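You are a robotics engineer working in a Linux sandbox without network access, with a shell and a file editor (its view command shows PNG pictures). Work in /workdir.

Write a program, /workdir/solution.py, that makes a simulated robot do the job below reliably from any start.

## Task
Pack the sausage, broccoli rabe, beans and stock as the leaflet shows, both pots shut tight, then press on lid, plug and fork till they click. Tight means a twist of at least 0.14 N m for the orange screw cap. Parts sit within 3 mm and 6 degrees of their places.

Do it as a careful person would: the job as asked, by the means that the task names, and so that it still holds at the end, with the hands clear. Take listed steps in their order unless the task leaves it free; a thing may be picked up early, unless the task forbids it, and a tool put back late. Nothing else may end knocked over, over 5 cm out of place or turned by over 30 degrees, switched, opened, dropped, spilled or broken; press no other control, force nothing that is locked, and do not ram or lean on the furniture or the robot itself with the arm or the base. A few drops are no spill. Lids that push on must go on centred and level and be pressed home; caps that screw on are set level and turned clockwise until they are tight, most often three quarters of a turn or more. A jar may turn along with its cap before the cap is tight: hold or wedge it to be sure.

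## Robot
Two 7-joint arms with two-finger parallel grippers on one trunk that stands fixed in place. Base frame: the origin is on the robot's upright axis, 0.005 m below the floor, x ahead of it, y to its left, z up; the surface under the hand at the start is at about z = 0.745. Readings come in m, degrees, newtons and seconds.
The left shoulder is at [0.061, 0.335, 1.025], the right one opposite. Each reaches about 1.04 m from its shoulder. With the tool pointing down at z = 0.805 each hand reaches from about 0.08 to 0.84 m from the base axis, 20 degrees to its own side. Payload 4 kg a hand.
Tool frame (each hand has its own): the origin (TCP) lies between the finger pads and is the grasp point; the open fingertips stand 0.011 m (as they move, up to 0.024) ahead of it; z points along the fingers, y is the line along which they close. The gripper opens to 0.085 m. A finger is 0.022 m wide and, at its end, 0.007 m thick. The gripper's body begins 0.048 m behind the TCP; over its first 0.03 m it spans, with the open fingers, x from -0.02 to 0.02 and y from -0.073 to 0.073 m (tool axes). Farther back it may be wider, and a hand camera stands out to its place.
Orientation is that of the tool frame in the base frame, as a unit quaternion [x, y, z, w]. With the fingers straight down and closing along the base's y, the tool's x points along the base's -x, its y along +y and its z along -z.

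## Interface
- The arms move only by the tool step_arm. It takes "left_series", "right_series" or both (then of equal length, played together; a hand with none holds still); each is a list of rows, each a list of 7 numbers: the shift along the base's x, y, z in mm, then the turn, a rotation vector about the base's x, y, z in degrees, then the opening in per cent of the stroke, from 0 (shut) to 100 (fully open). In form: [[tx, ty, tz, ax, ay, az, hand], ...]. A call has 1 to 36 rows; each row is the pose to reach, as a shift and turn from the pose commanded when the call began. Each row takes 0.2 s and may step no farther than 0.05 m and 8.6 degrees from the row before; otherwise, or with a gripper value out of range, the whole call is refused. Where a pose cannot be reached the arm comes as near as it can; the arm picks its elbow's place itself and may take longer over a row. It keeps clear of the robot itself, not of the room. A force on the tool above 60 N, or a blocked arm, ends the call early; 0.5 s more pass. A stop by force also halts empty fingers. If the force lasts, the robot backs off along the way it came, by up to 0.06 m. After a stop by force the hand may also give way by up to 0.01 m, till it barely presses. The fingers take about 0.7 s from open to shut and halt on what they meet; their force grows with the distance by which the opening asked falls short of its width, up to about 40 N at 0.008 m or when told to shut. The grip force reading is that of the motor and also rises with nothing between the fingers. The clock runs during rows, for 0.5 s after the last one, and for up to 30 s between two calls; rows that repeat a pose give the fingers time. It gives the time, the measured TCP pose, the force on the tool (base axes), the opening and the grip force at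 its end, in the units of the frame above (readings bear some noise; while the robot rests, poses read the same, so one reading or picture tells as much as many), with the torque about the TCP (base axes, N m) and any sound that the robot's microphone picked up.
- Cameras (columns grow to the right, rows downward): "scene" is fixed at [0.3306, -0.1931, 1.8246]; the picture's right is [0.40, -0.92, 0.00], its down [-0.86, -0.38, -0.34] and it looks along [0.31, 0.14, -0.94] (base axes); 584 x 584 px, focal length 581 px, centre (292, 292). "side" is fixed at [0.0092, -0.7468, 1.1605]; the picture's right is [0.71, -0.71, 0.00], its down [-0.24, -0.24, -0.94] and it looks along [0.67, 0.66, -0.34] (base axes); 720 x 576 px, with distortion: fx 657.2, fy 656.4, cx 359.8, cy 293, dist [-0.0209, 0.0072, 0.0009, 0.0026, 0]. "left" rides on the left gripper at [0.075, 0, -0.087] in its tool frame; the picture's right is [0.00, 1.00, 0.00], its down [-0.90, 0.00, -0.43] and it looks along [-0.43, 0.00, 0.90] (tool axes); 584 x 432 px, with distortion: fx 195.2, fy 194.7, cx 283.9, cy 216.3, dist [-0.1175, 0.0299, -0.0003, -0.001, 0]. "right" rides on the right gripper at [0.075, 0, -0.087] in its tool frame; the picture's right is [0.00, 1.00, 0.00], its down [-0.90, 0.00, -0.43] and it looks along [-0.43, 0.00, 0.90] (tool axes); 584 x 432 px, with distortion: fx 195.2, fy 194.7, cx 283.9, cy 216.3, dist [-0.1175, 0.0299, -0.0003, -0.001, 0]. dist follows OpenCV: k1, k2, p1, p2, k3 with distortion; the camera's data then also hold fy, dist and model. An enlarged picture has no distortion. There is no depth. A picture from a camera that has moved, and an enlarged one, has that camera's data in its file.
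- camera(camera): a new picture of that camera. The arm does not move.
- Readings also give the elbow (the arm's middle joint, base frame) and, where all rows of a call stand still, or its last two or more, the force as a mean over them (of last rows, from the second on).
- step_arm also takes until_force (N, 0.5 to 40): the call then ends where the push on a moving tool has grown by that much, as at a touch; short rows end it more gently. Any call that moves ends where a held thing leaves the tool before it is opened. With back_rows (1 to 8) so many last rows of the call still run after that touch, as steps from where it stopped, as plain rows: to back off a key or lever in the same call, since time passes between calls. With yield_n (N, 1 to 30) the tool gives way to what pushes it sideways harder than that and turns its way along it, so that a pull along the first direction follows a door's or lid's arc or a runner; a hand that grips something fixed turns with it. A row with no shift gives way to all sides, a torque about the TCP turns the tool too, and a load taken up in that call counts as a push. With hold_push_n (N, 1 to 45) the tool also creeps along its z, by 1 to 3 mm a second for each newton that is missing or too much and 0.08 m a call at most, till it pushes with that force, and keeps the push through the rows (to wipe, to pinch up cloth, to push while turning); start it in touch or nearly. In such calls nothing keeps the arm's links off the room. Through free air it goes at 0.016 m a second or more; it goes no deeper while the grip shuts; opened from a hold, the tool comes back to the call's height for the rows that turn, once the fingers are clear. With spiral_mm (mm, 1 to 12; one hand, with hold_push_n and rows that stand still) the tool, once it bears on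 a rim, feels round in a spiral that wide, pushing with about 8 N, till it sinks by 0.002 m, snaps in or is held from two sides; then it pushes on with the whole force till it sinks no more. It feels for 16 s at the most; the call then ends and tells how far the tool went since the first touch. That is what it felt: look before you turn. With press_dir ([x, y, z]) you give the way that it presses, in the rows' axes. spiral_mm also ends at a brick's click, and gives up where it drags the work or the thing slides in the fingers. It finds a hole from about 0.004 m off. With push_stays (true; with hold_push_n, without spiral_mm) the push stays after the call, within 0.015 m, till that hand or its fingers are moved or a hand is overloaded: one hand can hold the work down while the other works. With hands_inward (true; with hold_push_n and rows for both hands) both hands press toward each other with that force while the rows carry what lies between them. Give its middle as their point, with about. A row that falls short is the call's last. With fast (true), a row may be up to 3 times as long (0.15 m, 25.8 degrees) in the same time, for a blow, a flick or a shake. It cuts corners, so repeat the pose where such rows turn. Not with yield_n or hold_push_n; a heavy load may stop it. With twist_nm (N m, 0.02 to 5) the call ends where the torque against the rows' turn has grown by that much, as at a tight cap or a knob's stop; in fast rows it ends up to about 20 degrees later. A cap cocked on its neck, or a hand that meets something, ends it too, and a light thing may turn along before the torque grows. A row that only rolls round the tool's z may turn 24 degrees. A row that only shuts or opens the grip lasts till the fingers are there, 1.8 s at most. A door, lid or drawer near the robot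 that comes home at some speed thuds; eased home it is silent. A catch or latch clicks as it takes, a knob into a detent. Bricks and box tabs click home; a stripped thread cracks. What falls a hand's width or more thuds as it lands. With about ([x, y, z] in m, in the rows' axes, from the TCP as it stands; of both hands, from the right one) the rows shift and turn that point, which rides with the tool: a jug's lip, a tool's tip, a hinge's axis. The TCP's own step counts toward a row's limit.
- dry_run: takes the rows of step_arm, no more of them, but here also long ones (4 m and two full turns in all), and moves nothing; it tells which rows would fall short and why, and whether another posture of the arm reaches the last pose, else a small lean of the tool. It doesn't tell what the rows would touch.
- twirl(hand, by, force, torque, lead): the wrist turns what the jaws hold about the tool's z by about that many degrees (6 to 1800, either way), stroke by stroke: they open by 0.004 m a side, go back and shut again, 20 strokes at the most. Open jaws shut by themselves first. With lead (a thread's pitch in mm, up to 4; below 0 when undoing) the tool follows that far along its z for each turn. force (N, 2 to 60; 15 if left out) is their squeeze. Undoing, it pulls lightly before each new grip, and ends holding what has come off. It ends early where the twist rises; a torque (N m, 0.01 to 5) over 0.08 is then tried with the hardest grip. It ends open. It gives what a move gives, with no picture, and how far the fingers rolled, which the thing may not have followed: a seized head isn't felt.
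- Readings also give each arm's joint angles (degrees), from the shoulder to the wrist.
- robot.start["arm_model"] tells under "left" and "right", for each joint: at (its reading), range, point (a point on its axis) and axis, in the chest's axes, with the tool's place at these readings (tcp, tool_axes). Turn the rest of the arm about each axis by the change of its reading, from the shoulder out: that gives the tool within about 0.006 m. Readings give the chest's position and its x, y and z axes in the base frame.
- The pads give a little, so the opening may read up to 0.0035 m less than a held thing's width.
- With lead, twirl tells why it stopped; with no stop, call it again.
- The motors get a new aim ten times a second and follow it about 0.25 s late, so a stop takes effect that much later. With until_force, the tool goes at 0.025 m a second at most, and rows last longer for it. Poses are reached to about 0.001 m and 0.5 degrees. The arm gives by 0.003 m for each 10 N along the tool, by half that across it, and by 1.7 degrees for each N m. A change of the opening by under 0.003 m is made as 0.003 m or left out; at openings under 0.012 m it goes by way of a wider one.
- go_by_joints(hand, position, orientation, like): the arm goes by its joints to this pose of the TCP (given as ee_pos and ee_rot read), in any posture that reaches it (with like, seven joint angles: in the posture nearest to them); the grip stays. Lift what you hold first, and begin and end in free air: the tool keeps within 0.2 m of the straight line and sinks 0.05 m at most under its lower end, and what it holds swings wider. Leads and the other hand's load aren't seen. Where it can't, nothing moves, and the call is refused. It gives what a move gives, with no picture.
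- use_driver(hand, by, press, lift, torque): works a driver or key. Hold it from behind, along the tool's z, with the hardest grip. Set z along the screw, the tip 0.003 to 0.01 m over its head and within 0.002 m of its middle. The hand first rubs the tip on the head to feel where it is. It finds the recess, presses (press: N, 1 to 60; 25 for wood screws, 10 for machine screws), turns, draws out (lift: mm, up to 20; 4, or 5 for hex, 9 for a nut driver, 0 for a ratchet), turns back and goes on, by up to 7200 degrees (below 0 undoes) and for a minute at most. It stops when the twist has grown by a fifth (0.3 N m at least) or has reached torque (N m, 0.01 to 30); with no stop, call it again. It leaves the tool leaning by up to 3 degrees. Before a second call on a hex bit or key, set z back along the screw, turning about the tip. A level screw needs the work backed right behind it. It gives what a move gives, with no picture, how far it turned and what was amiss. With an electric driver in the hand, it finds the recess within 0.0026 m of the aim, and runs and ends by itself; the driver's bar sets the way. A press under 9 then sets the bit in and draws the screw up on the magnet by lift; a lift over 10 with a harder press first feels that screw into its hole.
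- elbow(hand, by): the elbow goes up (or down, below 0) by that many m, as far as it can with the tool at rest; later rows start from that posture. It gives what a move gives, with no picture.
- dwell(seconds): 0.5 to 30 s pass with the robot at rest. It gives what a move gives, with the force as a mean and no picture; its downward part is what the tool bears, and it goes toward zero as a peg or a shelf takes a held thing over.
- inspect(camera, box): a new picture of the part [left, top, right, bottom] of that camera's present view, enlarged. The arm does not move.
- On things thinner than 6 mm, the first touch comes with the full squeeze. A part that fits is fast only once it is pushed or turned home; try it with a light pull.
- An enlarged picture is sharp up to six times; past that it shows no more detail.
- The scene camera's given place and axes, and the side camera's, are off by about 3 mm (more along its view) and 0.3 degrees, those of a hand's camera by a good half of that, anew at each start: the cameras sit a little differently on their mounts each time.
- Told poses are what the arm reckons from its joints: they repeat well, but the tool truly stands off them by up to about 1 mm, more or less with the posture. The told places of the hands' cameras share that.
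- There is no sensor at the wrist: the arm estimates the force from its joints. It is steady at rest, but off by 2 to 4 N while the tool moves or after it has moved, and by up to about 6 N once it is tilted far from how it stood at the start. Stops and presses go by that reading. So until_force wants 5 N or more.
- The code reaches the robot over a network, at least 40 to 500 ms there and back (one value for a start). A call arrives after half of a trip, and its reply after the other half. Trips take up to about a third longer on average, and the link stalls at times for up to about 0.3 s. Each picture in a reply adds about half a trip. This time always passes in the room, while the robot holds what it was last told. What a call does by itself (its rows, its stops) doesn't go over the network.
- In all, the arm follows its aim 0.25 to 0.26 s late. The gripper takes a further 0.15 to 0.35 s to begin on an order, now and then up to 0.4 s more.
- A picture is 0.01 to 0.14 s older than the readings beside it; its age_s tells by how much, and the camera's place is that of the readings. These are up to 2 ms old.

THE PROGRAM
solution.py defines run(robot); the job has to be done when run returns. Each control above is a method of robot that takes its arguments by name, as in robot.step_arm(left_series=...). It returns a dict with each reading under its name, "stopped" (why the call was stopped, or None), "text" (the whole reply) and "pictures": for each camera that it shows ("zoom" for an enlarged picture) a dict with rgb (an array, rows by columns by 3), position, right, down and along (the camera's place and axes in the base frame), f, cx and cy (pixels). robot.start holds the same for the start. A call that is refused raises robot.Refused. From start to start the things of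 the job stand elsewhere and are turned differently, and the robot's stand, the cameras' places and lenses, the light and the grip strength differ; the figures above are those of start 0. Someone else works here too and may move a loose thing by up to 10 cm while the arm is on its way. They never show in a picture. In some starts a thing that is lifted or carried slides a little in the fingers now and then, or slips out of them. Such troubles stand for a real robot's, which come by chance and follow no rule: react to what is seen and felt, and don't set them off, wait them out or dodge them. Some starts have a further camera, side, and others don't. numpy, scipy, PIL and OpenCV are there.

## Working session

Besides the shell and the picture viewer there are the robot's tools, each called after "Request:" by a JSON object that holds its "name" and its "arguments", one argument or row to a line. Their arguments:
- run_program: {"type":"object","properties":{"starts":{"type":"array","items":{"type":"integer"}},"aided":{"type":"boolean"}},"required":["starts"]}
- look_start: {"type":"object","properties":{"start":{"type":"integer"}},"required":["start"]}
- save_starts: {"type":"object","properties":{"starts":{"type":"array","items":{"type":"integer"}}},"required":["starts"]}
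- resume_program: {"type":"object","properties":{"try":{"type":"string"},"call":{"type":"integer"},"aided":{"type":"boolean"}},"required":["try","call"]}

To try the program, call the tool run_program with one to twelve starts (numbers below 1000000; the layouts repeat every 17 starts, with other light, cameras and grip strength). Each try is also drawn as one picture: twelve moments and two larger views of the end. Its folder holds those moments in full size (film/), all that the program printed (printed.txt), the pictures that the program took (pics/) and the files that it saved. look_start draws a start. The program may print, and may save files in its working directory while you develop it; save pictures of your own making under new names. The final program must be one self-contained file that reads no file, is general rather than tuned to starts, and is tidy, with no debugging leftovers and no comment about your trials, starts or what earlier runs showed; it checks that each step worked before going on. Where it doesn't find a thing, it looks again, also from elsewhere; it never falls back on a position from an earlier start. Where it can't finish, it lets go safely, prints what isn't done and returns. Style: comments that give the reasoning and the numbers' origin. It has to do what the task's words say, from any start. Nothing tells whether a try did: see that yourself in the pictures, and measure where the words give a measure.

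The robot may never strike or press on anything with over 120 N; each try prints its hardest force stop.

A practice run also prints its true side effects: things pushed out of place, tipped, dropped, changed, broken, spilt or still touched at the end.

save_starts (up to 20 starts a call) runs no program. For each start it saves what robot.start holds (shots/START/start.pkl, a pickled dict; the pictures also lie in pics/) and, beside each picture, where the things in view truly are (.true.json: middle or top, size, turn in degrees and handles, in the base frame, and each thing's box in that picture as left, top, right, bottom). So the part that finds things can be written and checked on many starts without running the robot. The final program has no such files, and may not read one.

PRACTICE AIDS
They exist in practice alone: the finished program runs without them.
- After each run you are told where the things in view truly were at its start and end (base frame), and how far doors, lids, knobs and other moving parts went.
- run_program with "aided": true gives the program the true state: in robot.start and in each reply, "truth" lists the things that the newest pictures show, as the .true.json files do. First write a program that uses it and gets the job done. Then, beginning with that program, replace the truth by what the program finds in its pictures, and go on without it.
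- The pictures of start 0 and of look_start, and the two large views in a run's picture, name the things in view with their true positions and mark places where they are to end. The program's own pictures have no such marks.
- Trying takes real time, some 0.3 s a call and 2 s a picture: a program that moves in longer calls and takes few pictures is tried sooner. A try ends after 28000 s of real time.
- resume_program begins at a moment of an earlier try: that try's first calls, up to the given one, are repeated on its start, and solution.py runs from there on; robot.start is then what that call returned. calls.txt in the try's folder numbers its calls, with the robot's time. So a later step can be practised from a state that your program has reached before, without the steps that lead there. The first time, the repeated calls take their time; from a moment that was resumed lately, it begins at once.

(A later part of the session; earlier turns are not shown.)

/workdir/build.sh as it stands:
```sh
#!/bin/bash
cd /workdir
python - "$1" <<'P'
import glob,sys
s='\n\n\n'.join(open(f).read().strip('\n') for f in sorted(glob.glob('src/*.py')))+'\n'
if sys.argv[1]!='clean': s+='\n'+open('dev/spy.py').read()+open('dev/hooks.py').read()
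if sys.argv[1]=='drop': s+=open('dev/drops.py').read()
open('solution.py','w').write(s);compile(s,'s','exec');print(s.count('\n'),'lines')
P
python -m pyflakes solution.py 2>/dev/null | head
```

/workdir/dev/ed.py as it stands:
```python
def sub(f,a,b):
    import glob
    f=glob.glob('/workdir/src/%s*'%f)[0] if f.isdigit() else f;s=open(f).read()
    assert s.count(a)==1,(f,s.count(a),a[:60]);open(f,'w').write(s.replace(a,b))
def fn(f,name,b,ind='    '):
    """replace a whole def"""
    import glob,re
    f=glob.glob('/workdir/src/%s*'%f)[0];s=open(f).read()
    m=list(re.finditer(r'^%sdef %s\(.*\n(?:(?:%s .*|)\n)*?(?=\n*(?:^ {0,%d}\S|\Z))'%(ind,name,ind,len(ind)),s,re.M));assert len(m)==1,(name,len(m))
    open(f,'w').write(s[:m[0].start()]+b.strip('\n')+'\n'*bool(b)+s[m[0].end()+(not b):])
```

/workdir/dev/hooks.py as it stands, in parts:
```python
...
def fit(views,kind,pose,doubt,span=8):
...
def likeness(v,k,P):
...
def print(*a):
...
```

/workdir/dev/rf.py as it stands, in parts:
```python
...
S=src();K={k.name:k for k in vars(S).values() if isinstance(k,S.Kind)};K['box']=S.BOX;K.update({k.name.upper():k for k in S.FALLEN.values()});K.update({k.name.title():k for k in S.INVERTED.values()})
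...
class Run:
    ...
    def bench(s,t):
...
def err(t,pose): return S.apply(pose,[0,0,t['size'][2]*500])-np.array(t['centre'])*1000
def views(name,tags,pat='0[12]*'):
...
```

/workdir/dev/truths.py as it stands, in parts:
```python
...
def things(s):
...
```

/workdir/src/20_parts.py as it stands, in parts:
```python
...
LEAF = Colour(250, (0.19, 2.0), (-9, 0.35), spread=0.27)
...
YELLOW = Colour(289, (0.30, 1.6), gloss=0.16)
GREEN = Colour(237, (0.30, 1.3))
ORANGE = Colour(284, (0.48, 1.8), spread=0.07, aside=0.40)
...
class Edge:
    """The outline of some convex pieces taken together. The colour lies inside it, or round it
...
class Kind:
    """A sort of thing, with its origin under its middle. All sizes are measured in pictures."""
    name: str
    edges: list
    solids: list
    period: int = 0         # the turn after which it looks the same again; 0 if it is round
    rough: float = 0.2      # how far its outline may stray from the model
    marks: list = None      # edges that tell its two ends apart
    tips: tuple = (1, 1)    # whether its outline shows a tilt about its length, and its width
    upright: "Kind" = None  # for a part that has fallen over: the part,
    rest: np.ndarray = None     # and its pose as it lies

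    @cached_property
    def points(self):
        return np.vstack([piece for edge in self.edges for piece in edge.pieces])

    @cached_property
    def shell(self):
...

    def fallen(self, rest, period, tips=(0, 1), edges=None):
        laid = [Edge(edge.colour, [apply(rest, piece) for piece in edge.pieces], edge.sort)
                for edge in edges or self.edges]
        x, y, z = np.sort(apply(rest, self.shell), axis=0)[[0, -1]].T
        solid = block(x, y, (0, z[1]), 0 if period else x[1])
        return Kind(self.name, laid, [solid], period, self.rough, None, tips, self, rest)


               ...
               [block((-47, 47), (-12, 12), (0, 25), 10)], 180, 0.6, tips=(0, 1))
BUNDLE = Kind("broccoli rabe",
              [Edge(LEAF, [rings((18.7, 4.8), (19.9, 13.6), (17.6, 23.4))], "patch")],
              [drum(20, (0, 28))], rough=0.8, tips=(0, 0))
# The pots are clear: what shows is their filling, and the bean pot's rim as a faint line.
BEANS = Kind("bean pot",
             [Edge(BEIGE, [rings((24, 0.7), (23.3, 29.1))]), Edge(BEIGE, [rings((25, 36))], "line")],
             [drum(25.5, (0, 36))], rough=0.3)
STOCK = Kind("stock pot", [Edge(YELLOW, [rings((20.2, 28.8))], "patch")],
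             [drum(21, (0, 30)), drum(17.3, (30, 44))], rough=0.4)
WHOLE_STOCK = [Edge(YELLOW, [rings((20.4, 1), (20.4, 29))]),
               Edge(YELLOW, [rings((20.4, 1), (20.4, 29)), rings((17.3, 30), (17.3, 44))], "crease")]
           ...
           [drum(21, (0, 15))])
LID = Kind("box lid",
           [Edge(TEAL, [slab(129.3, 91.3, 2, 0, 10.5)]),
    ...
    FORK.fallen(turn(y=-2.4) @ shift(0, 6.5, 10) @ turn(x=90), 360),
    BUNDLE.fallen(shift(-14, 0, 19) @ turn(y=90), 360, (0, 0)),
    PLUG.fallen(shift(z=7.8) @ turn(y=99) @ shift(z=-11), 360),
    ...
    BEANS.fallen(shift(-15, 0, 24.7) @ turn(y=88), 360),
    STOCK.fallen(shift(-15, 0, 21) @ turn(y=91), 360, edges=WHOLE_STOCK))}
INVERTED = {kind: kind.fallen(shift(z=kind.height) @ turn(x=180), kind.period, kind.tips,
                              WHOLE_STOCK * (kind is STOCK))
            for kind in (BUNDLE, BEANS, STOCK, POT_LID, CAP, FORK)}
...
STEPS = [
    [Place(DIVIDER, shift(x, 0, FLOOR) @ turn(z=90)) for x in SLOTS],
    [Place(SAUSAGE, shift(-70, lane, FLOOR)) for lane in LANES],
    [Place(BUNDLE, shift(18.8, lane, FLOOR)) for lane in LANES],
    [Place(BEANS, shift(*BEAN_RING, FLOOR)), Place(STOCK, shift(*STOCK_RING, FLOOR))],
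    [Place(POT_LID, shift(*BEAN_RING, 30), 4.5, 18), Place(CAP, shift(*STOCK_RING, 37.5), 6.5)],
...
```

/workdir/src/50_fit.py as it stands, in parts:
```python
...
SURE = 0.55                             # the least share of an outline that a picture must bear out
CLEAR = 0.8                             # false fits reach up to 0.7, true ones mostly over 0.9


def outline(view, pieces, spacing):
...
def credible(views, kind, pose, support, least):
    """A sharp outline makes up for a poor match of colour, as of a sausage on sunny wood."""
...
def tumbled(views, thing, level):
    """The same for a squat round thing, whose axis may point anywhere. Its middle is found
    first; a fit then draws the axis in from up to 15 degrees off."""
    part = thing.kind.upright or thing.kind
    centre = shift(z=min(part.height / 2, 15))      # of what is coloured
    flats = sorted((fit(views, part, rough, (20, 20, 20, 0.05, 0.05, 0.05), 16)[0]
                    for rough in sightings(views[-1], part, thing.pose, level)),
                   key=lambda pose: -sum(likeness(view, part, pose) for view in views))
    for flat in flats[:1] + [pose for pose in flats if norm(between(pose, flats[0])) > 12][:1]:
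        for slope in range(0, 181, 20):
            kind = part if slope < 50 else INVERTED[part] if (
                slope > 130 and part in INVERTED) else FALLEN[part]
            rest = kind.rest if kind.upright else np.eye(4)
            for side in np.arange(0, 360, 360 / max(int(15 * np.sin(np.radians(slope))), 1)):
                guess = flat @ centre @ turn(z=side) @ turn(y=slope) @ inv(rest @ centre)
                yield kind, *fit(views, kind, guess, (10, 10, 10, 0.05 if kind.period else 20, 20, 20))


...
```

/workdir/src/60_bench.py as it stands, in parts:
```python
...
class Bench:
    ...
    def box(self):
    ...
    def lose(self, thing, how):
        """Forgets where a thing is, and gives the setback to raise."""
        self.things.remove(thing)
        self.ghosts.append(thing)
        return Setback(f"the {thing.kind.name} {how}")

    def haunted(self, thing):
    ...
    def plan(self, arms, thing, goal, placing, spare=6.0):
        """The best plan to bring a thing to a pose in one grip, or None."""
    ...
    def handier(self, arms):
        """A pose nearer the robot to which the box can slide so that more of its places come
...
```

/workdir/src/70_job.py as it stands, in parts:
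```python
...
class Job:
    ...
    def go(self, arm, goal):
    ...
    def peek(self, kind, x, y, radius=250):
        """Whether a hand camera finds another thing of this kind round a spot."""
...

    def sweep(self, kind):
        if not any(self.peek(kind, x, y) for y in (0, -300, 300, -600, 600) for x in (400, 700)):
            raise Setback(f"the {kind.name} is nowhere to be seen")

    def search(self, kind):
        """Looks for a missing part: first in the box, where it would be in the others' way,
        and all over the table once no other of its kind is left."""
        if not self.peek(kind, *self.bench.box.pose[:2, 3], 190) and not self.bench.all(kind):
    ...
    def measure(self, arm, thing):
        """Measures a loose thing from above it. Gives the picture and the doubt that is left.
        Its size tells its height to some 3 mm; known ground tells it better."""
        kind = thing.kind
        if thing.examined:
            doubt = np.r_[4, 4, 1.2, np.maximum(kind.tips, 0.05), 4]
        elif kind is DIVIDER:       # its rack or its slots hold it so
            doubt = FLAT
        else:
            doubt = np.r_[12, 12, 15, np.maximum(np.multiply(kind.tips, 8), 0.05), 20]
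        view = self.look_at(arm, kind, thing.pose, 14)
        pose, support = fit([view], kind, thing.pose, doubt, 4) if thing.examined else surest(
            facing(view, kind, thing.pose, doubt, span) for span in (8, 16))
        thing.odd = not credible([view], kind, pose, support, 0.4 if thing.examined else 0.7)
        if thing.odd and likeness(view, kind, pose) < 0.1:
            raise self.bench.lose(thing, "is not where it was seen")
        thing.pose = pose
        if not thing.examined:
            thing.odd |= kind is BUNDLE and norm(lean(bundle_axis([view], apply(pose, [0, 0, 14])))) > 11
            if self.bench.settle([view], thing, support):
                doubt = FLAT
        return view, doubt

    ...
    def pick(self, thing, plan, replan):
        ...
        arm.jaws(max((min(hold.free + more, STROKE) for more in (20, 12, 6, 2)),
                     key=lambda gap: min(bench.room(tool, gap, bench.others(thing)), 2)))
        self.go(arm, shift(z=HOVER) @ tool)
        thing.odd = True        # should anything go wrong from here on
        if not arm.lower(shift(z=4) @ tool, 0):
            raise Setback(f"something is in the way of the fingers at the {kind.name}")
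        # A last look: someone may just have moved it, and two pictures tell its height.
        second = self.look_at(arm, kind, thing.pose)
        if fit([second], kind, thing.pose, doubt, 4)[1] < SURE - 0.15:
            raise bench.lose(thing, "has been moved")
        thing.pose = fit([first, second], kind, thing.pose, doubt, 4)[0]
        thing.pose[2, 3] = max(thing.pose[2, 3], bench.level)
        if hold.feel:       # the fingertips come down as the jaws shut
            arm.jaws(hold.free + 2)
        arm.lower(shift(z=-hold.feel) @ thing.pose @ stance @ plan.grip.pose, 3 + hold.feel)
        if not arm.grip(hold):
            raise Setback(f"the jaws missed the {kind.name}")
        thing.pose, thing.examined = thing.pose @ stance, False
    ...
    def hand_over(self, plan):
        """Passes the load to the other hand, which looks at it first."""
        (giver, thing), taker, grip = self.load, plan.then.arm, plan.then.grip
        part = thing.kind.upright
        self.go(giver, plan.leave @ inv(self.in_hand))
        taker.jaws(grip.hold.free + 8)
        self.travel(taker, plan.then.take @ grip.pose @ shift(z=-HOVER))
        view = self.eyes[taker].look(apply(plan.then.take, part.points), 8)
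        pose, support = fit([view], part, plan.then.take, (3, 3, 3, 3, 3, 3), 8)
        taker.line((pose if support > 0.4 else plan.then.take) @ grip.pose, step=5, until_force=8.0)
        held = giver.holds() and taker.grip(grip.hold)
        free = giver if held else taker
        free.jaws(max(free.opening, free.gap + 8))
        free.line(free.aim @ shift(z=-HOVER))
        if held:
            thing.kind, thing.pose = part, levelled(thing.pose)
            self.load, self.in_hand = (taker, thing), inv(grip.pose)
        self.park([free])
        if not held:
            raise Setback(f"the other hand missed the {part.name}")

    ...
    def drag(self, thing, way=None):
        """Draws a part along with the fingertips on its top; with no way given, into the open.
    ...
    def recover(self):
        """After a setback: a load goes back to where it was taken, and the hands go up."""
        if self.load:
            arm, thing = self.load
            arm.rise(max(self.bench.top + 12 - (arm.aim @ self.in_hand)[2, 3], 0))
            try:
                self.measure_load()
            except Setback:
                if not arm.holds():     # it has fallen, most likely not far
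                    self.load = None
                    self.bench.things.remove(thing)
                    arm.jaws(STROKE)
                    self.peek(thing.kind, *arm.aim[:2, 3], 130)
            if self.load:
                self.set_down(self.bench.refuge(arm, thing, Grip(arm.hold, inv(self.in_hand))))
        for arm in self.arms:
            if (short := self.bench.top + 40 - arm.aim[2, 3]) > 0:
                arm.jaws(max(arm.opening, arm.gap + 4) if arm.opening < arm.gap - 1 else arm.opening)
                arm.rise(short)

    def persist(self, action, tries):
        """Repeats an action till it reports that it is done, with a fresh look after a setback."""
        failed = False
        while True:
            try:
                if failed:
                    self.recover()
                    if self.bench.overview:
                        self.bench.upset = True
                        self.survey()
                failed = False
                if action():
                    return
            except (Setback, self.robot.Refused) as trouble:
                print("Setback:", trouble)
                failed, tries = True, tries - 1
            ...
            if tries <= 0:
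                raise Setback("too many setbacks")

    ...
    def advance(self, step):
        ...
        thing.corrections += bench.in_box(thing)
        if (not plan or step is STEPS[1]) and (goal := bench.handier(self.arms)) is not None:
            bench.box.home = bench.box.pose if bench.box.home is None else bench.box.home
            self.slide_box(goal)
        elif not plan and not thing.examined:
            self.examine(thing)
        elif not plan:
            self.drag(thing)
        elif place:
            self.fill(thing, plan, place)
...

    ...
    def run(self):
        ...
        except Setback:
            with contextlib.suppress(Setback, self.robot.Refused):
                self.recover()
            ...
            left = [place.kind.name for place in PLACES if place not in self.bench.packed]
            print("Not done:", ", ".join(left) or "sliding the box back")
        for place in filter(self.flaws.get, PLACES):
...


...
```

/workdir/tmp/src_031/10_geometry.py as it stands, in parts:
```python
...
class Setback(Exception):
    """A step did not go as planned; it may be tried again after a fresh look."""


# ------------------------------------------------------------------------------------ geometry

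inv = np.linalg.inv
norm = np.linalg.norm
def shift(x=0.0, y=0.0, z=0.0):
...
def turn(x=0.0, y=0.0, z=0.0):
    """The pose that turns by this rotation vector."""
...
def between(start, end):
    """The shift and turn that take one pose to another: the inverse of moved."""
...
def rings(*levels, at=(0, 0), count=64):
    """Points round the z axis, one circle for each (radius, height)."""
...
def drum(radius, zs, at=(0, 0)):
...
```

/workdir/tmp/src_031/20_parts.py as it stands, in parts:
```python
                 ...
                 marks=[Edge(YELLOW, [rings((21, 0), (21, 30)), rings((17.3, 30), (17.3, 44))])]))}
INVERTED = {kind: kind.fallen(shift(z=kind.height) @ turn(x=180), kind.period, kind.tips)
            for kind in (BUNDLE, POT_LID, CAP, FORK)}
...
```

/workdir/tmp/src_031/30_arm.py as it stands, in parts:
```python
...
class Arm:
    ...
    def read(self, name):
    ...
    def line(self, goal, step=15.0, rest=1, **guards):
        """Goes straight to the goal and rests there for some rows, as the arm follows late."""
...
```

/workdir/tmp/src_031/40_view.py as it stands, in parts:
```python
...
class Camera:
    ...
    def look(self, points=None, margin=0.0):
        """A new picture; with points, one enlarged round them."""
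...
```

```bash
cd /workdir/dev; cat > _e.py <<'E'
from ed import *
sub('20','''    BUNDLE.fallen(shift(-14, 0, 19) @ turn(y=90), 360, (0, 0)),''','''    BUNDLE.fallen(shift(-14, 0, 19) @ turn(y=90), 360, (0, 0), WHOLE_BUNDLE),''')
sub('20','''# The pots are clear''','''WHOLE_BUNDLE = [Edge(LEAF, [np.vstack([BUNDLE.points, rings((13, 0), (11, 28))])], "patch")]
# The pots are clear''')
sub('60','''        self.things.remove(thing)
        self.ghosts.append(thing)
''','''        self.things.remove(thing)
        if not thing.examined:
            self.ghosts.append(thing)
''')
sub('70','''        thing.odd = not credible([view], kind, pose, support, 0.4 if thing.examined else 0.7)
''','''        thing.odd = not credible([view], kind, pose, support, 0.25 if thing.examined else 0.7)
''')
sub('70','''        if fit([second], kind, thing.pose, doubt, 4)[1] < SURE - 0.15:
''','''        if (fit([second], kind, thing.pose, doubt, 4)[1] < SURE - 0.15
                and likeness(second, kind, thing.pose) < 0.75 * likeness(first, kind, thing.pose)):
''')
sub('10','''after a fresh look."""
''','''after a fresh look."""


class Defeat(Exception):
    """The job can't be finished."""
''')
fn('70','sweep','''
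    def sweep(self, kind):
        """Looks all over the table with the hand cameras, a second time from other stands."""
        if not any(self.peek(kind, x + off, y + off) for off in (0, -70)
                   for y in (0, -300, 300, -600, 600) for x in (400, 700)):
            raise Defeat(f"the {kind.name} is nowhere to be seen")
''')
sub('70','raise Setback("too many setbacks")','raise Defeat("too many setbacks")')
sub('70','''        except Setback:
            with contextlib''','''        except Defeat as reason:
            with contextlib''')
sub('70','''print("Not done:", ", ".join(left) or "sliding the box back")''','''print(f"Not done ({reason}):", ", ".join(left) or "sliding the box back")''')
sub('70','''            except (Setback, self.robot.Refused) as trouble:
''','''            except (Setback, self.robot.Refused, *NO_FIT) as trouble:
''')
sub('70','suppress(Setback, self.robot.Refused)','suppress(Setback, self.robot.Refused, *NO_FIT)')
sub('50','''true ones mostly over 0.9
''','''true ones mostly over 0.9
NO_FIT = (ValueError, cv2.error)        # what a fit ends in if it runs off to where nothing shows
''')
sub('70','''        if (not plan or step is STEPS[1]) and (goal := bench.handier(self.arms)) is not None:
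            bench.box.home = bench.box.pose if bench.box.home is None else bench.box.home
''','''        if ((not plan or step is STEPS[1]) and bench.box.corrections < 3
                and (goal := bench.handier(self.arms)) is not None):
            bench.box.home = bench.box.pose if bench.box.home is None else bench.box.home
            bench.box.corrections += 1
''')
sub('70','''        elif not plan:
            self.drag(thing)
''','''        elif not plan and thing.corrections > 6:
            raise Defeat(f"the {thing.kind.name} is stuck in the box")
        elif not plan:
            self.drag(thing)
''')
sub('70','''        part = thing.kind.upright
        self.go(giver, plan.leave @ inv(self.in_hand))
''','''        part = thing.kind.upright
        self.go(giver, plan.leave @ inv(self.in_hand))
''')
sub('70',"(3, 3, 3, 3, 3, 3), 8)\n        taker.line((pose if support > 0.4","(3, 3, 3, 5, 5, 5), 8)\n        taker.line((pose if support > 0.3")
E
python _e.py; cat surv.py | head -40; cat hooks.py | head -80
```

```text
"""real Job.survey on stored first scene pictures"""
from rf import *
import time,types
def first_scene(d):
    L=load(d);files=sorted((f for f in glob.glob(d+'/pics/*.png') if not os.path.basename(f).startswith('000_')),key=lambda f:int(os.path.basename(f).split('_')[0]))
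    for fn,e in zip(files,[e for e in L if e['pics']]):
        if 'scene' in e['pics'] and e['truth']:
            p=dict(e['pics']['scene']);p['rgb']=cv2.imread(fn)[...,::-1].copy();return p,e['truth']
    return None,None
sc={};_seek=S.seek;lk=S.likeness;ft=S.fit
def f2(*a): r=ft(*a);f2.s=r[1];return r
def l2(v,K,P): r=lk(v,K,P);sc.setdefault(K,[]).append((r*(.5+f2.s),P));return r
S.fit=f2;S.likeness=l2
def survey(d):
    p,T=first_scene(d)
    if p is None: return
    sc.clear();c=newcam(S);c.look=lambda *a:S.View(c,p,c.error@S.camera_pose(p),[])
    j=S.Job.__new__(S.Job);j.arms=[];j.scene=c;j.bench=b=S.Bench();B=tpose(S,[t for t in T if t['name']=='supper box'][0]);b.level=B[2,3]
    b.things=[S.Thing(S.BOX,P) for P in j.spot(j.overlook(),S.BOX,1)]
    c.error=S.shift(*S.between(b.box.pose,B)[:3]);b.box.pose=B;t0=time.time();j.survey();line=os.path.basename(d)+' L%d'%(int(d.split('start')[1])%17)
    im=p['rgb'].copy();v=b.overview
    for t in b.things:
        for q in v.pixels(S.outline(v,[S.apply(t.pose,x) for x in t.kind.edges[0].pieces],3)[0]): cv2.circle(im,tuple(np.int32(q.round())),0,(255,0,255))
    for t in T:
        if t['name'] in NAMES:
            k=getattr(S,NAMES[t['name']]);e=min([err(t,x.pose) for x in b.all(k)]+[np.ones(3)*999],key=S.norm)
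            if S.norm(e)>7: line+=' %s%s'%(k.name[:5],np.int32(e).tolist())
    for k in (S.LEAFLET,S.BOARD,S.RACK):
        if not b.all(k): line+=' no '+k.name
    for k,r in sc.items():
        got=[x.pose for x in b.all(k)]
        if got and k in S.HOLDS:
            lo=min(max([s for s,P in r if S.apart(P,Q)<20]+[0]) for Q in got);hi=max([s for s,P in r if all(S.apart(P,Q)>20 for Q in got)]+[0])
            if lo-hi<.25: line+=' %s %d(%d'%(k.name[:4],100*lo,100*hi)
    print(line,'%.0fs'%(time.time()-t0),flush=True);return im,b,T
if __name__=='__main__':
    seen=set();ims=[]
    for pat in sys.argv[1:] or ['0']:
        for d in sorted(glob.glob('/workdir/runs/%s*'%pat))[::-1]:
            if d.split('start')[1] in seen or not os.path.exists(d+'/spy.pkl'): continue
# ---- development hooks
_NAMES={'supper box':BOX,'divider':DIVIDER,'browned sausage':SAUSAGE,'broccoli rabe bundle':BUNDLE,'white bean pot':BEANS,'chicken stock pot':STOCK,'green pot lid':POT_LID,'orange screw cap':CAP,'box lid':LID,'vent plug':PLUG,'travel fork':FORK}
_nm=lambda k:k.name.title() if k in INVERTED.values() else k.name.upper() if k.upright else k.name
_fits=open('fits.pkl','wb');_fit=fit;_look=Camera.look;_depth=[0]
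def _terr(kind,pose):
    if kind.upright: kind,pose=kind.upright,pose@kind.rest
    if kind is DIVIDED_BOX: kind=BOX
    T=[t for t in (_Spy.truth or []) if _NAMES.get(t['name']) is kind]
    if not T: return ''
    c=apply(pose,[0,0,T[0]['size'][2]*500]);t=min(T,key=lambda t:norm(np.array(t['centre'])*1000-c))
    return 'err %s yaw %.0f tilt %.0f/%d'%(np.round(c-np.array(t['centre'])*1000,1).tolist(),wrap(heading(pose[:3,0])-t['yaw']-90*(kind is DIVIDER),kind.period or 1e-3),tilt(pose),t['tilt'])
def _lk(self,*a):
    v=_look(self,*a);v.n=_Spy.me.n;return v
Camera.look=_lk
def fit(views,kind,pose,doubt,span=8):
    r=_fit(views,kind,pose,doubt,span)
    if not _depth[0]:
        v=views[-1];LOG('    fit',_nm(kind),'#%d'%v.n,len(views),'span',span,'sup',r[1],'d',between(pose,r[0]),_terr(kind,r[0]))
        _pk.dump(dict(n=v.n,kind=_nm(kind),guess=pose,doubt=doubt,span=span,pose=r[0],sup=r[1],vpose=v.pose,cast=v.camera.cast,covered=np.packbits(v.covered),screens=v.screens,tag=_Spy.me.tag),_fits);_fits.flush()
    return r
def _quiet(f):
    def g(*a,**k):
        _depth[0]+=1
        try: return f(*a,**k)
        finally: _depth[0]-=1
    return g
seek=_quiet(seek)
_lkn=likeness;_post=facing
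def facing(*a): r=_post(*a);facing.s=r[1];return r
def likeness(v,k,P):
    r=_lkn(v,k,P)
    if _depth[0]: LOG('    fit rate',_nm(k),'#%d'%v.n,'like',r,'sup',facing.s,'score',r*(.5+facing.s),_terr(k,P))
    return r
def _wrap(cls,name,before=None,after=None):
    f=getattr(cls,name)
    def g(self,*a,**k):
        if before: LOG(name,*before(self,*a))
        old=_Spy.me.tag
        if cls is Job: _Spy.me.tag=name
        try: r=f(self,*a,**k)
        finally: _Spy.me.tag=old
        if after: LOG(' ',name,'->',*after(self,r,*a))
        return r
    setattr(cls,name,g)
def _rel():
    T=_Spy.truth or [];B=[t for t in T if t['name']=='supper box']
    return [(t['name'][:5],np.round(apply(turn(z=-B[0]['yaw']),(np.array(t['centre'])-B[0]['centre'])*1000)+[0,0,28]).tolist(),t['yaw']) for t in T if 'stock' in t['name'] or 'orange' in t['name']] if B else []
for _n in 'drag peek fill hand_over survey calibrate line_up let_go set_down press_home recover slide_box sweep measure measure_load measure_box'.split(): _wrap(Job,_n,(lambda *a:[]) if not _n.startswith('measure') else None)
_wrap(Job,'survey',None,lambda s,r:[(t.kind.name,_terr(t.kind,t.pose)[4:]) for t in s.bench.things])
_wrap(Job,'pick',lambda s,t,p,m:['=====',_nm(t.kind),p.arm.side,'cost',p.cost,p.arm.polar(p.take@p.grip.pose),p.arm.polar(p.leave@p.grip.pose)],lambda s,p,t,*a:['gap',p.arm.gap,'F',p.arm.read('gripper_force'),'cost',p.cost,p.arm.polar(p.arm.aim),'drop',p.leave[2,3]-p.goal[2,3]] if p else ['REPLAN'])
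_wrap(Job,'examine',lambda s,t:[_nm(t.kind),t.pose[:3,3]],lambda s,r,t:[_nm(t.kind),'z',t.pose[2,3]-s.bench.level,_terr(t.kind,t.pose)])
_wrap(Job,'check',None,lambda s,r,arm,t,p:[s.bench.misfit(t,p),between(p.pose,inv(s.bench.box.pose)@t.pose)])
_wrap(Job,'seat',lambda s,l,p:_rel() if p.kind is CAP else [])
_wrap(Job,'touch',None,lambda s,r,*a:[r])
_wrap(Job,'tighten',lambda *a:_rel(),lambda s,r,arm,cap:(s.eyes[arm].look(),_rel())[1])
_wrap(Arm,'lower',None,lambda s,r,g,sl:[r,between(g,s.pose),'F',s.force,'gap',s.gap])
_wrap(Arm,'push',lambda s,f:[f,s.pose[2,3]],lambda s,r,f:[s.pose[2,3],s.force])
_wrap(Arm,'press',lambda s,f:[f,s.pose[2,3]])
_print=print
def print(*a):
    LOG('PRINT',*a)
    if a[0]!='Setback:': _print(*a)
_bn=open('bench.pkl','wb')
def _dump(b,arms,places):
    _pk.dump(dict(t=_Spy.t,level=b.level,things=[(_nm(t.kind),t.pose) for t in b.things],packed=[PLACES.index(p) for p in b.packed],aims=[a.aim for a in arms],n=b.overview.n,vpose=b.overview.pose,cast=b.overview.camera.cast,covered=np.packbits(b.overview.covered),screens=[]),_bn);_bn.flush();return ['cpu',_time.process_time()]
_wrap(Bench,'choose',_dump)
_jr=Job.run
def _judged(s):
    _jr(s);T=s.robot.camera(camera='scene').get('truth')
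    if not T: return
    B=[t for t in T if t['name']=='supper box'][0];by=B['yaw'];by+=np.clip(wrap(heading(s.bench.box.pose[:3,0])-by),-.5,.5);o=[]
    for t in T:
        k=_NAMES[t['name']]
        if k is BOX: continue
        r=apply(turn(z=-by),(np.array(t['centre'])-B['centre'])*1000)+[0,0,28-t['size'][2]*500];e=min([r-p.pose[:3,3] for p in PLACES if p.kind is k],key=norm);y=wrap(t['yaw']-B['yaw'],k.period or 1e-3)
        if norm(e)>2 or abs(y)>2 or t['tilt']>2 and k is not SAUSAGE: o.append('%s%s y%d t%d'%(k.name[:5],np.round(e,1).tolist(),y,t['tilt']) if norm(e)<30 else k.name[:3])
    LOG('PRINT JUDGE',len(T),*o)
Job.run=_judged
```

```bash
cd /workdir/dev; export OMP_NUM_THREADS=1; sed -i 's/b.things=\[S.Thing(S.BOX,P) for P in j.spot(j.overlook(),S.BOX,1)\]/b.things=j.spot(j.overlook(),S.BOX,1)/' surv.py; time timeout 550 python surv.py 027 026 025 2>&1 | cut -c1-150 | tail -32
```

```text
027_start211 L7 brocc[-7, 0, 0] broc 80(108 20s
027_start210 L6 divid[-37, -8, -5] no rack divi 36(32 broc 103(119 21s
027_start209 L5 19s
027_start208 L4 brocc[1, 0, -7] broc 0(0 18s
027_start207 L3 divid[135, 194, -4] divid[95, 200, -4] no rack divi 44(29 broc 0(0 broc 110(130 19s
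027_start206 L2 sausa[-4, -4, -3] broc 86(121 18s
027_start205 L1 broc 87(119 19s
027_start204 L0 broc 0(0 broc 106(103 19s
027_start203 L16 divid[65, 306, -4] divid[26, 298, -4] sausa[1, -1, -6] no rack divi 41(25 broc 90(119 21s
027_start202 L15 19s
027_start201 L14 19s
027_start200 L13 divid[39, 10, -4] sausa[0, 1, -7] no rack divi 33(32 broc 93(117 23s
026_start9 L9 divid[-41, 0, -5] no rack divi 39(29 broc 128(123 saus 61(42 21s
026_start6 L6 broc 127(114 19s
026_start3 L3 sausa[-80, 61, 0] broc 107(133 saus 42(32 19s
026_start2 L2 broc 86(119 19s
026_start14 L14 divid[-2, 4, -5] divid[-41, 13, -5] no rack divi 28(23 broc 0(0 broc 122(132 20s
026_start13 L13 sausa[2, 0, -6] broc 80(129 saus 57(34 bean 46(35 18s
026_start10 L10 sausa[0, -1, -7] bean 59(35 19s
026_start0 L0 broc 109(119 20s
025_start4 L4 brocc[3, 0, -7] fork[-8, -2, 0] broc 0(0 broc 100(107 19s
025_start1 L1 no rack divi 39(20 broc 0(0 20s
real	7m28.873s
user	7m23.096s
sys	0m7.018s
```

```bash
cd /workdir/dev; export OMP_NUM_THREADS=1; cat > capreg.py <<'E'
from rf import *
for name in('orange cap','green lid'):
  for tag in('measure','pick','measure_load','check'):
    R=[]
    for v in views(name,(tag,),'02[4-7]*'):
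        r=v.r;P,s=S.fit([v],K[name],r['guess'],r['doubt'],r['span']);R.append((r['sup'],s,S.norm(err(v.t,r['pose'])[:2]),S.norm(err(v.t,P)[:2]),S.norm(S.between(P,r['pose'])[:2]),abs(P[2,3]-r['pose'][2,3]),S.norm(S.between(P,r['pose'])[3:5]),S.likeness(v,K[name],P)))
    R=np.array(R);print(name,tag,len(R),'\n  mean',R.mean(0).round(2).tolist(),'\n  min',R.min(0).round(2).tolist(),'\n  max',R.max(0).round(2).tolist())
E
python capreg.py
```

```text
orange cap measure 32 
  mean [0.93, 0.86, 0.81, 0.99, 0.51, 0.64, 0.06, 0.85] 
  min [0.45, 0.36, 0.09, 0.17, 0.06, 0.02, 0.0, 0.29] 
  max [1.0, 0.99, 1.7, 2.73, 2.04, 2.38, 0.97, 0.97]
orange cap pick 31 
  mean [0.92, 0.87, 0.84, 1.09, 0.63, 0.41, 0.06, 0.82] 
  min [0.44, 0.35, 0.16, 0.21, 0.05, 0.02, 0.0, 0.3] 
  max [0.98, 0.99, 1.69, 3.16, 2.67, 1.36, 0.73, 0.98]
orange cap measure_load 50 
  mean [0.95, 0.91, 0.72, 0.68, 0.04, 0.07, 0.77, 0.79] 
  min [0.85, 0.71, 0.03, 0.06, 0.01, 0.0, 0.1, 0.62] 
  max [1.0, 0.98, 1.52, 1.33, 0.17, 0.39, 1.37, 0.98]
orange cap check 19 
  mean [0.86, 0.89, 0.97, 0.8, 0.11, 0.28, 1.29, 0.95] 
  min [0.73, 0.82, 0.41, 0.25, 0.03, 0.1, 0.5, 0.8] 
  max [0.94, 0.93, 1.97, 1.43, 0.52, 1.15, 2.05, 0.97]
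green lid measure 29 
  mean [0.91, 0.79, 1.14, 1.16, 0.27, 0.36, 0.44, 0.95] 
  min [0.57, 0.5, 0.36, 0.32, 0.01, 0.0, 0.0, 0.76] 
  max [1.0, 0.91, 5.47, 5.2, 3.15, 3.95, 8.57, 0.99]
green lid pick 27 
  mean [0.92, 0.82, 1.12, 1.17, 0.29, 0.26, 0.24, 0.94] 
  min [0.46, 0.26, 0.33, 0.14, 0.04, 0.0, 0.0, 0.67] 
  max [1.0, 0.96, 6.19, 8.09, 2.53, 4.15, 4.62, 0.99]
green lid measure_load 32 
  mean [0.88, 0.81, 0.82, 0.95, 0.39, 0.54, 0.76, 0.9] 
  min [0.73, 0.51, 0.06, 0.06, 0.01, 0.03, 0.06, 0.79] 
  max [0.99, 0.95, 1.86, 3.15, 2.5, 3.64, 3.21, 0.97]
green lid check 18 
  mean [0.84, 0.76, 0.81, 0.86, 0.78, 1.87, 2.05, 0.94] 
  min [0.72, 0.62, 0.08, 0.23, 0.45, 0.25, 0.25, 0.81] 
  max [0.9, 0.85, 3.44, 3.21, 1.21, 2.8, 3.36, 0.99]
```

```bash
cd /workdir/dev; cat > _e.py <<'E'
from ed import *
sub('20','''    upright: "Kind" = None  #''','''    whole: list = None      # its edges in full, for when it may lie anyhow
    upright: "Kind" = None  #''')
sub('20','def fallen(self, rest, period, tips=(0, 1), edges=None):','def fallen(self, rest, period, tips=(0, 1)):')
sub('20','for edge in edges or self.edges]','for edge in self.whole or self.edges]')
sub('20','self.rough, None, tips, self, rest)','self.rough, None, tips, None, self, rest)')
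sub('20','''rough=0.8, tips=(0, 0))
WHOLE_BUNDLE = [Edge(LEAF, [np.vstack([BUNDLE.points, rings((13, 0), (11, 28))])], "patch")]
''','''rough=0.8, tips=(0, 0),
              whole=[Edge(LEAF, [rings((13, 0), *STEMS, (11, 28))], "patch")])
''')
sub('20','''BUNDLE = Kind("broccoli rabe",
              [Edge(LEAF, [rings((18.7, 4.8), (19.9, 13.6), (17.6, 23.4))], "patch")],
''','''STEMS = ((18.7, 4.8), (19.9, 13.6), (17.6, 23.4))
BUNDLE = Kind("broccoli rabe", [Edge(LEAF, [rings(*STEMS)], "patch")],
''')
s=open('/workdir/src/20_parts.py').read()
a=s.index('STOCK = Kind(');b=s.index('LID = Kind("box lid"')
s=s[:a]+'''FILLING = rings((20.4, 1), (20.4, 29))
STOCK = Kind("stock pot", [Edge(YELLOW, [rings((20.2, 28.8))], "patch")],
             [drum(21, (0, 30)), drum(17.3, (30, 44))], rough=0.4,
             whole=[Edge(YELLOW, [FILLING]),
                    Edge(YELLOW, [FILLING, rings((17.3, 30), (17.3, 44))], "crease")])


def pot_lid(name, colour, radius, hollow, *levels):
    """Its outline hardly changes with a tilt; that shows in where its top or its hollow lies."""
    body = Edge(colour, [rings(*levels)])
    faces = [Edge(colour, [face], "face") for face in (rings(levels[-1]), rings((hollow, 0))[::-1])]
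    return Kind(name, [body], [drum(radius, (0, 15))], whole=[body, *faces])


POT_LID = pot_lid("green lid", GREEN, 28.5, 25.6, (28.4, 0), (28.4, 13.2), (26.6, 15))
CAP = pot_lid("orange cap", ORANGE, 21, 17.8, (21, 0.6), (21.3, 9), (19.9, 14.8))
'''+s[b:]
open('/workdir/src/20_parts.py','w').write(s)
sub('20',', (0, 0), WHOLE_BUNDLE),',', (0, 0)),')
sub('20',', 360, edges=WHOLE_STOCK))}',', 360))}')
sub('20''',''', kind.tips,
                              WHOLE_STOCK * (kind is STOCK))''',''', kind.tips)''')
sub('50','''                yield kind, *fit(views, kind, guess, (10, 10, 10, 0.05 if kind.period else 20, 20, 20))''','''                yield kind, *fit(views, replace(kind, edges=kind.whole or kind.edges), guess,
                                 (10, 10, 10, 0.05 if kind.period else 20, 20, 20))''')
E
python _e.py; diff <(grep -A3 "^POT_LID\|^CAP" ../tmp/src_031/20_parts.py) /dev/null | head; export OMP_NUM_THREADS=1; python capreg.py | grep -v "min\b" | head -12; python rec.py 5,93,94,294,315,306,stock; cd ..; ./build.sh dev
```

```text
1,10d0
< POT_LID = Kind("green lid", [Edge(GREEN, [rings((28.4, 0), (28.4, 13.2))])], [drum(28.5, (0, 15))])
< CAP = Kind("orange cap", [Edge(ORANGE, [rings((21, 0.6), (21.3, 9), (19.9, 14.8))])],
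<            [drum(21, (0, 15))])
< LID = Kind("box lid",
<            [Edge(TEAL, [slab(129.3, 91.3, 2, 0, 10.5)]),
< --
< CAP_START = 40.0    # the cap's first turn, in the jaws; there is no room for them to go round
< ON_CAP = 18.0       # the opening at which both fingertips stand on the cap's top
< STRAY = 45.0        # how far the box may end from where it stood; the task allows 50
orange cap measure 32 
  mean [0.93, 0.93, 0.81, 0.81, 0.01, 0.01, 0.0, 0.87] 
  max [1.0, 1.0, 1.7, 1.71, 0.04, 0.09, 0.01, 0.97]
orange cap pick 31 
  mean [0.92, 0.93, 0.84, 0.87, 0.21, 0.18, 0.03, 0.83] 
  max [0.98, 1.0, 1.69, 1.56, 0.55, 0.43, 0.37, 0.98]
orange cap measure_load 50 
  mean [0.95, 0.95, 0.72, 0.72, 0.0, 0.0, 0.0, 0.79] 
  max [1.0, 1.0, 1.52, 1.52, 0.02, 0.02, 0.01, 0.98]
orange cap check 19 
  mean [0.86, 0.86, 0.97, 0.97, 0.01, 0.01, 0.06, 0.95] 
  max [0.94, 0.94, 1.97, 1.98, 0.04, 0.05, 0.29, 0.97]
5 026/0 sto z-1 e1 t0/0 | 93 026/9 Gre z0 e99 t180/-1 | 94 026/9 Ora z0 e1 t180/180 | 294 031/4 ORA z9 e1 t133/132 | 306 031/5 Bea z21 e5 t136/142 | 315 031/6 ora z9 e1 t27/28 | 
bad 2 of 16 cpu 5.2
2476 lines
```

```bash
cd /workdir/dev; export OMP_NUM_THREADS=1; python capreg.py | tail -16
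```

```text
green lid measure 29 
  mean [0.91, 0.91, 1.14, 1.14, 0.0, 0.0, 0.01, 0.95] 
  min [0.57, 0.57, 0.36, 0.36, 0.0, 0.0, 0.0, 0.78] 
  max [1.0, 1.0, 5.47, 5.49, 0.03, 0.07, 0.2, 0.99]
green lid pick 27 
  mean [0.92, 0.93, 1.12, 1.22, 0.27, 0.21, 0.23, 0.94] 
  min [0.46, 0.42, 0.33, 0.21, 0.03, 0.0, 0.0, 0.67] 
  max [1.0, 1.0, 6.19, 8.07, 2.5, 4.06, 4.44, 0.99]
green lid measure_load 32 
  mean [0.88, 0.87, 0.82, 0.82, 0.07, 0.09, 0.24, 0.91] 
  min [0.73, 0.72, 0.06, 0.06, 0.0, 0.0, 0.0, 0.85] 
  max [0.99, 0.98, 1.86, 2.2, 0.57, 1.41, 1.73, 0.97]
green lid check 18 
  mean [0.84, 0.84, 0.81, 0.81, 0.0, 0.0, 0.0, 0.93] 
  min [0.72, 0.72, 0.08, 0.08, 0.0, 0.0, 0.0, 0.81] 
  max [0.9, 0.9, 3.44, 3.41, 0.04, 0.05, 0.07, 0.95]
```

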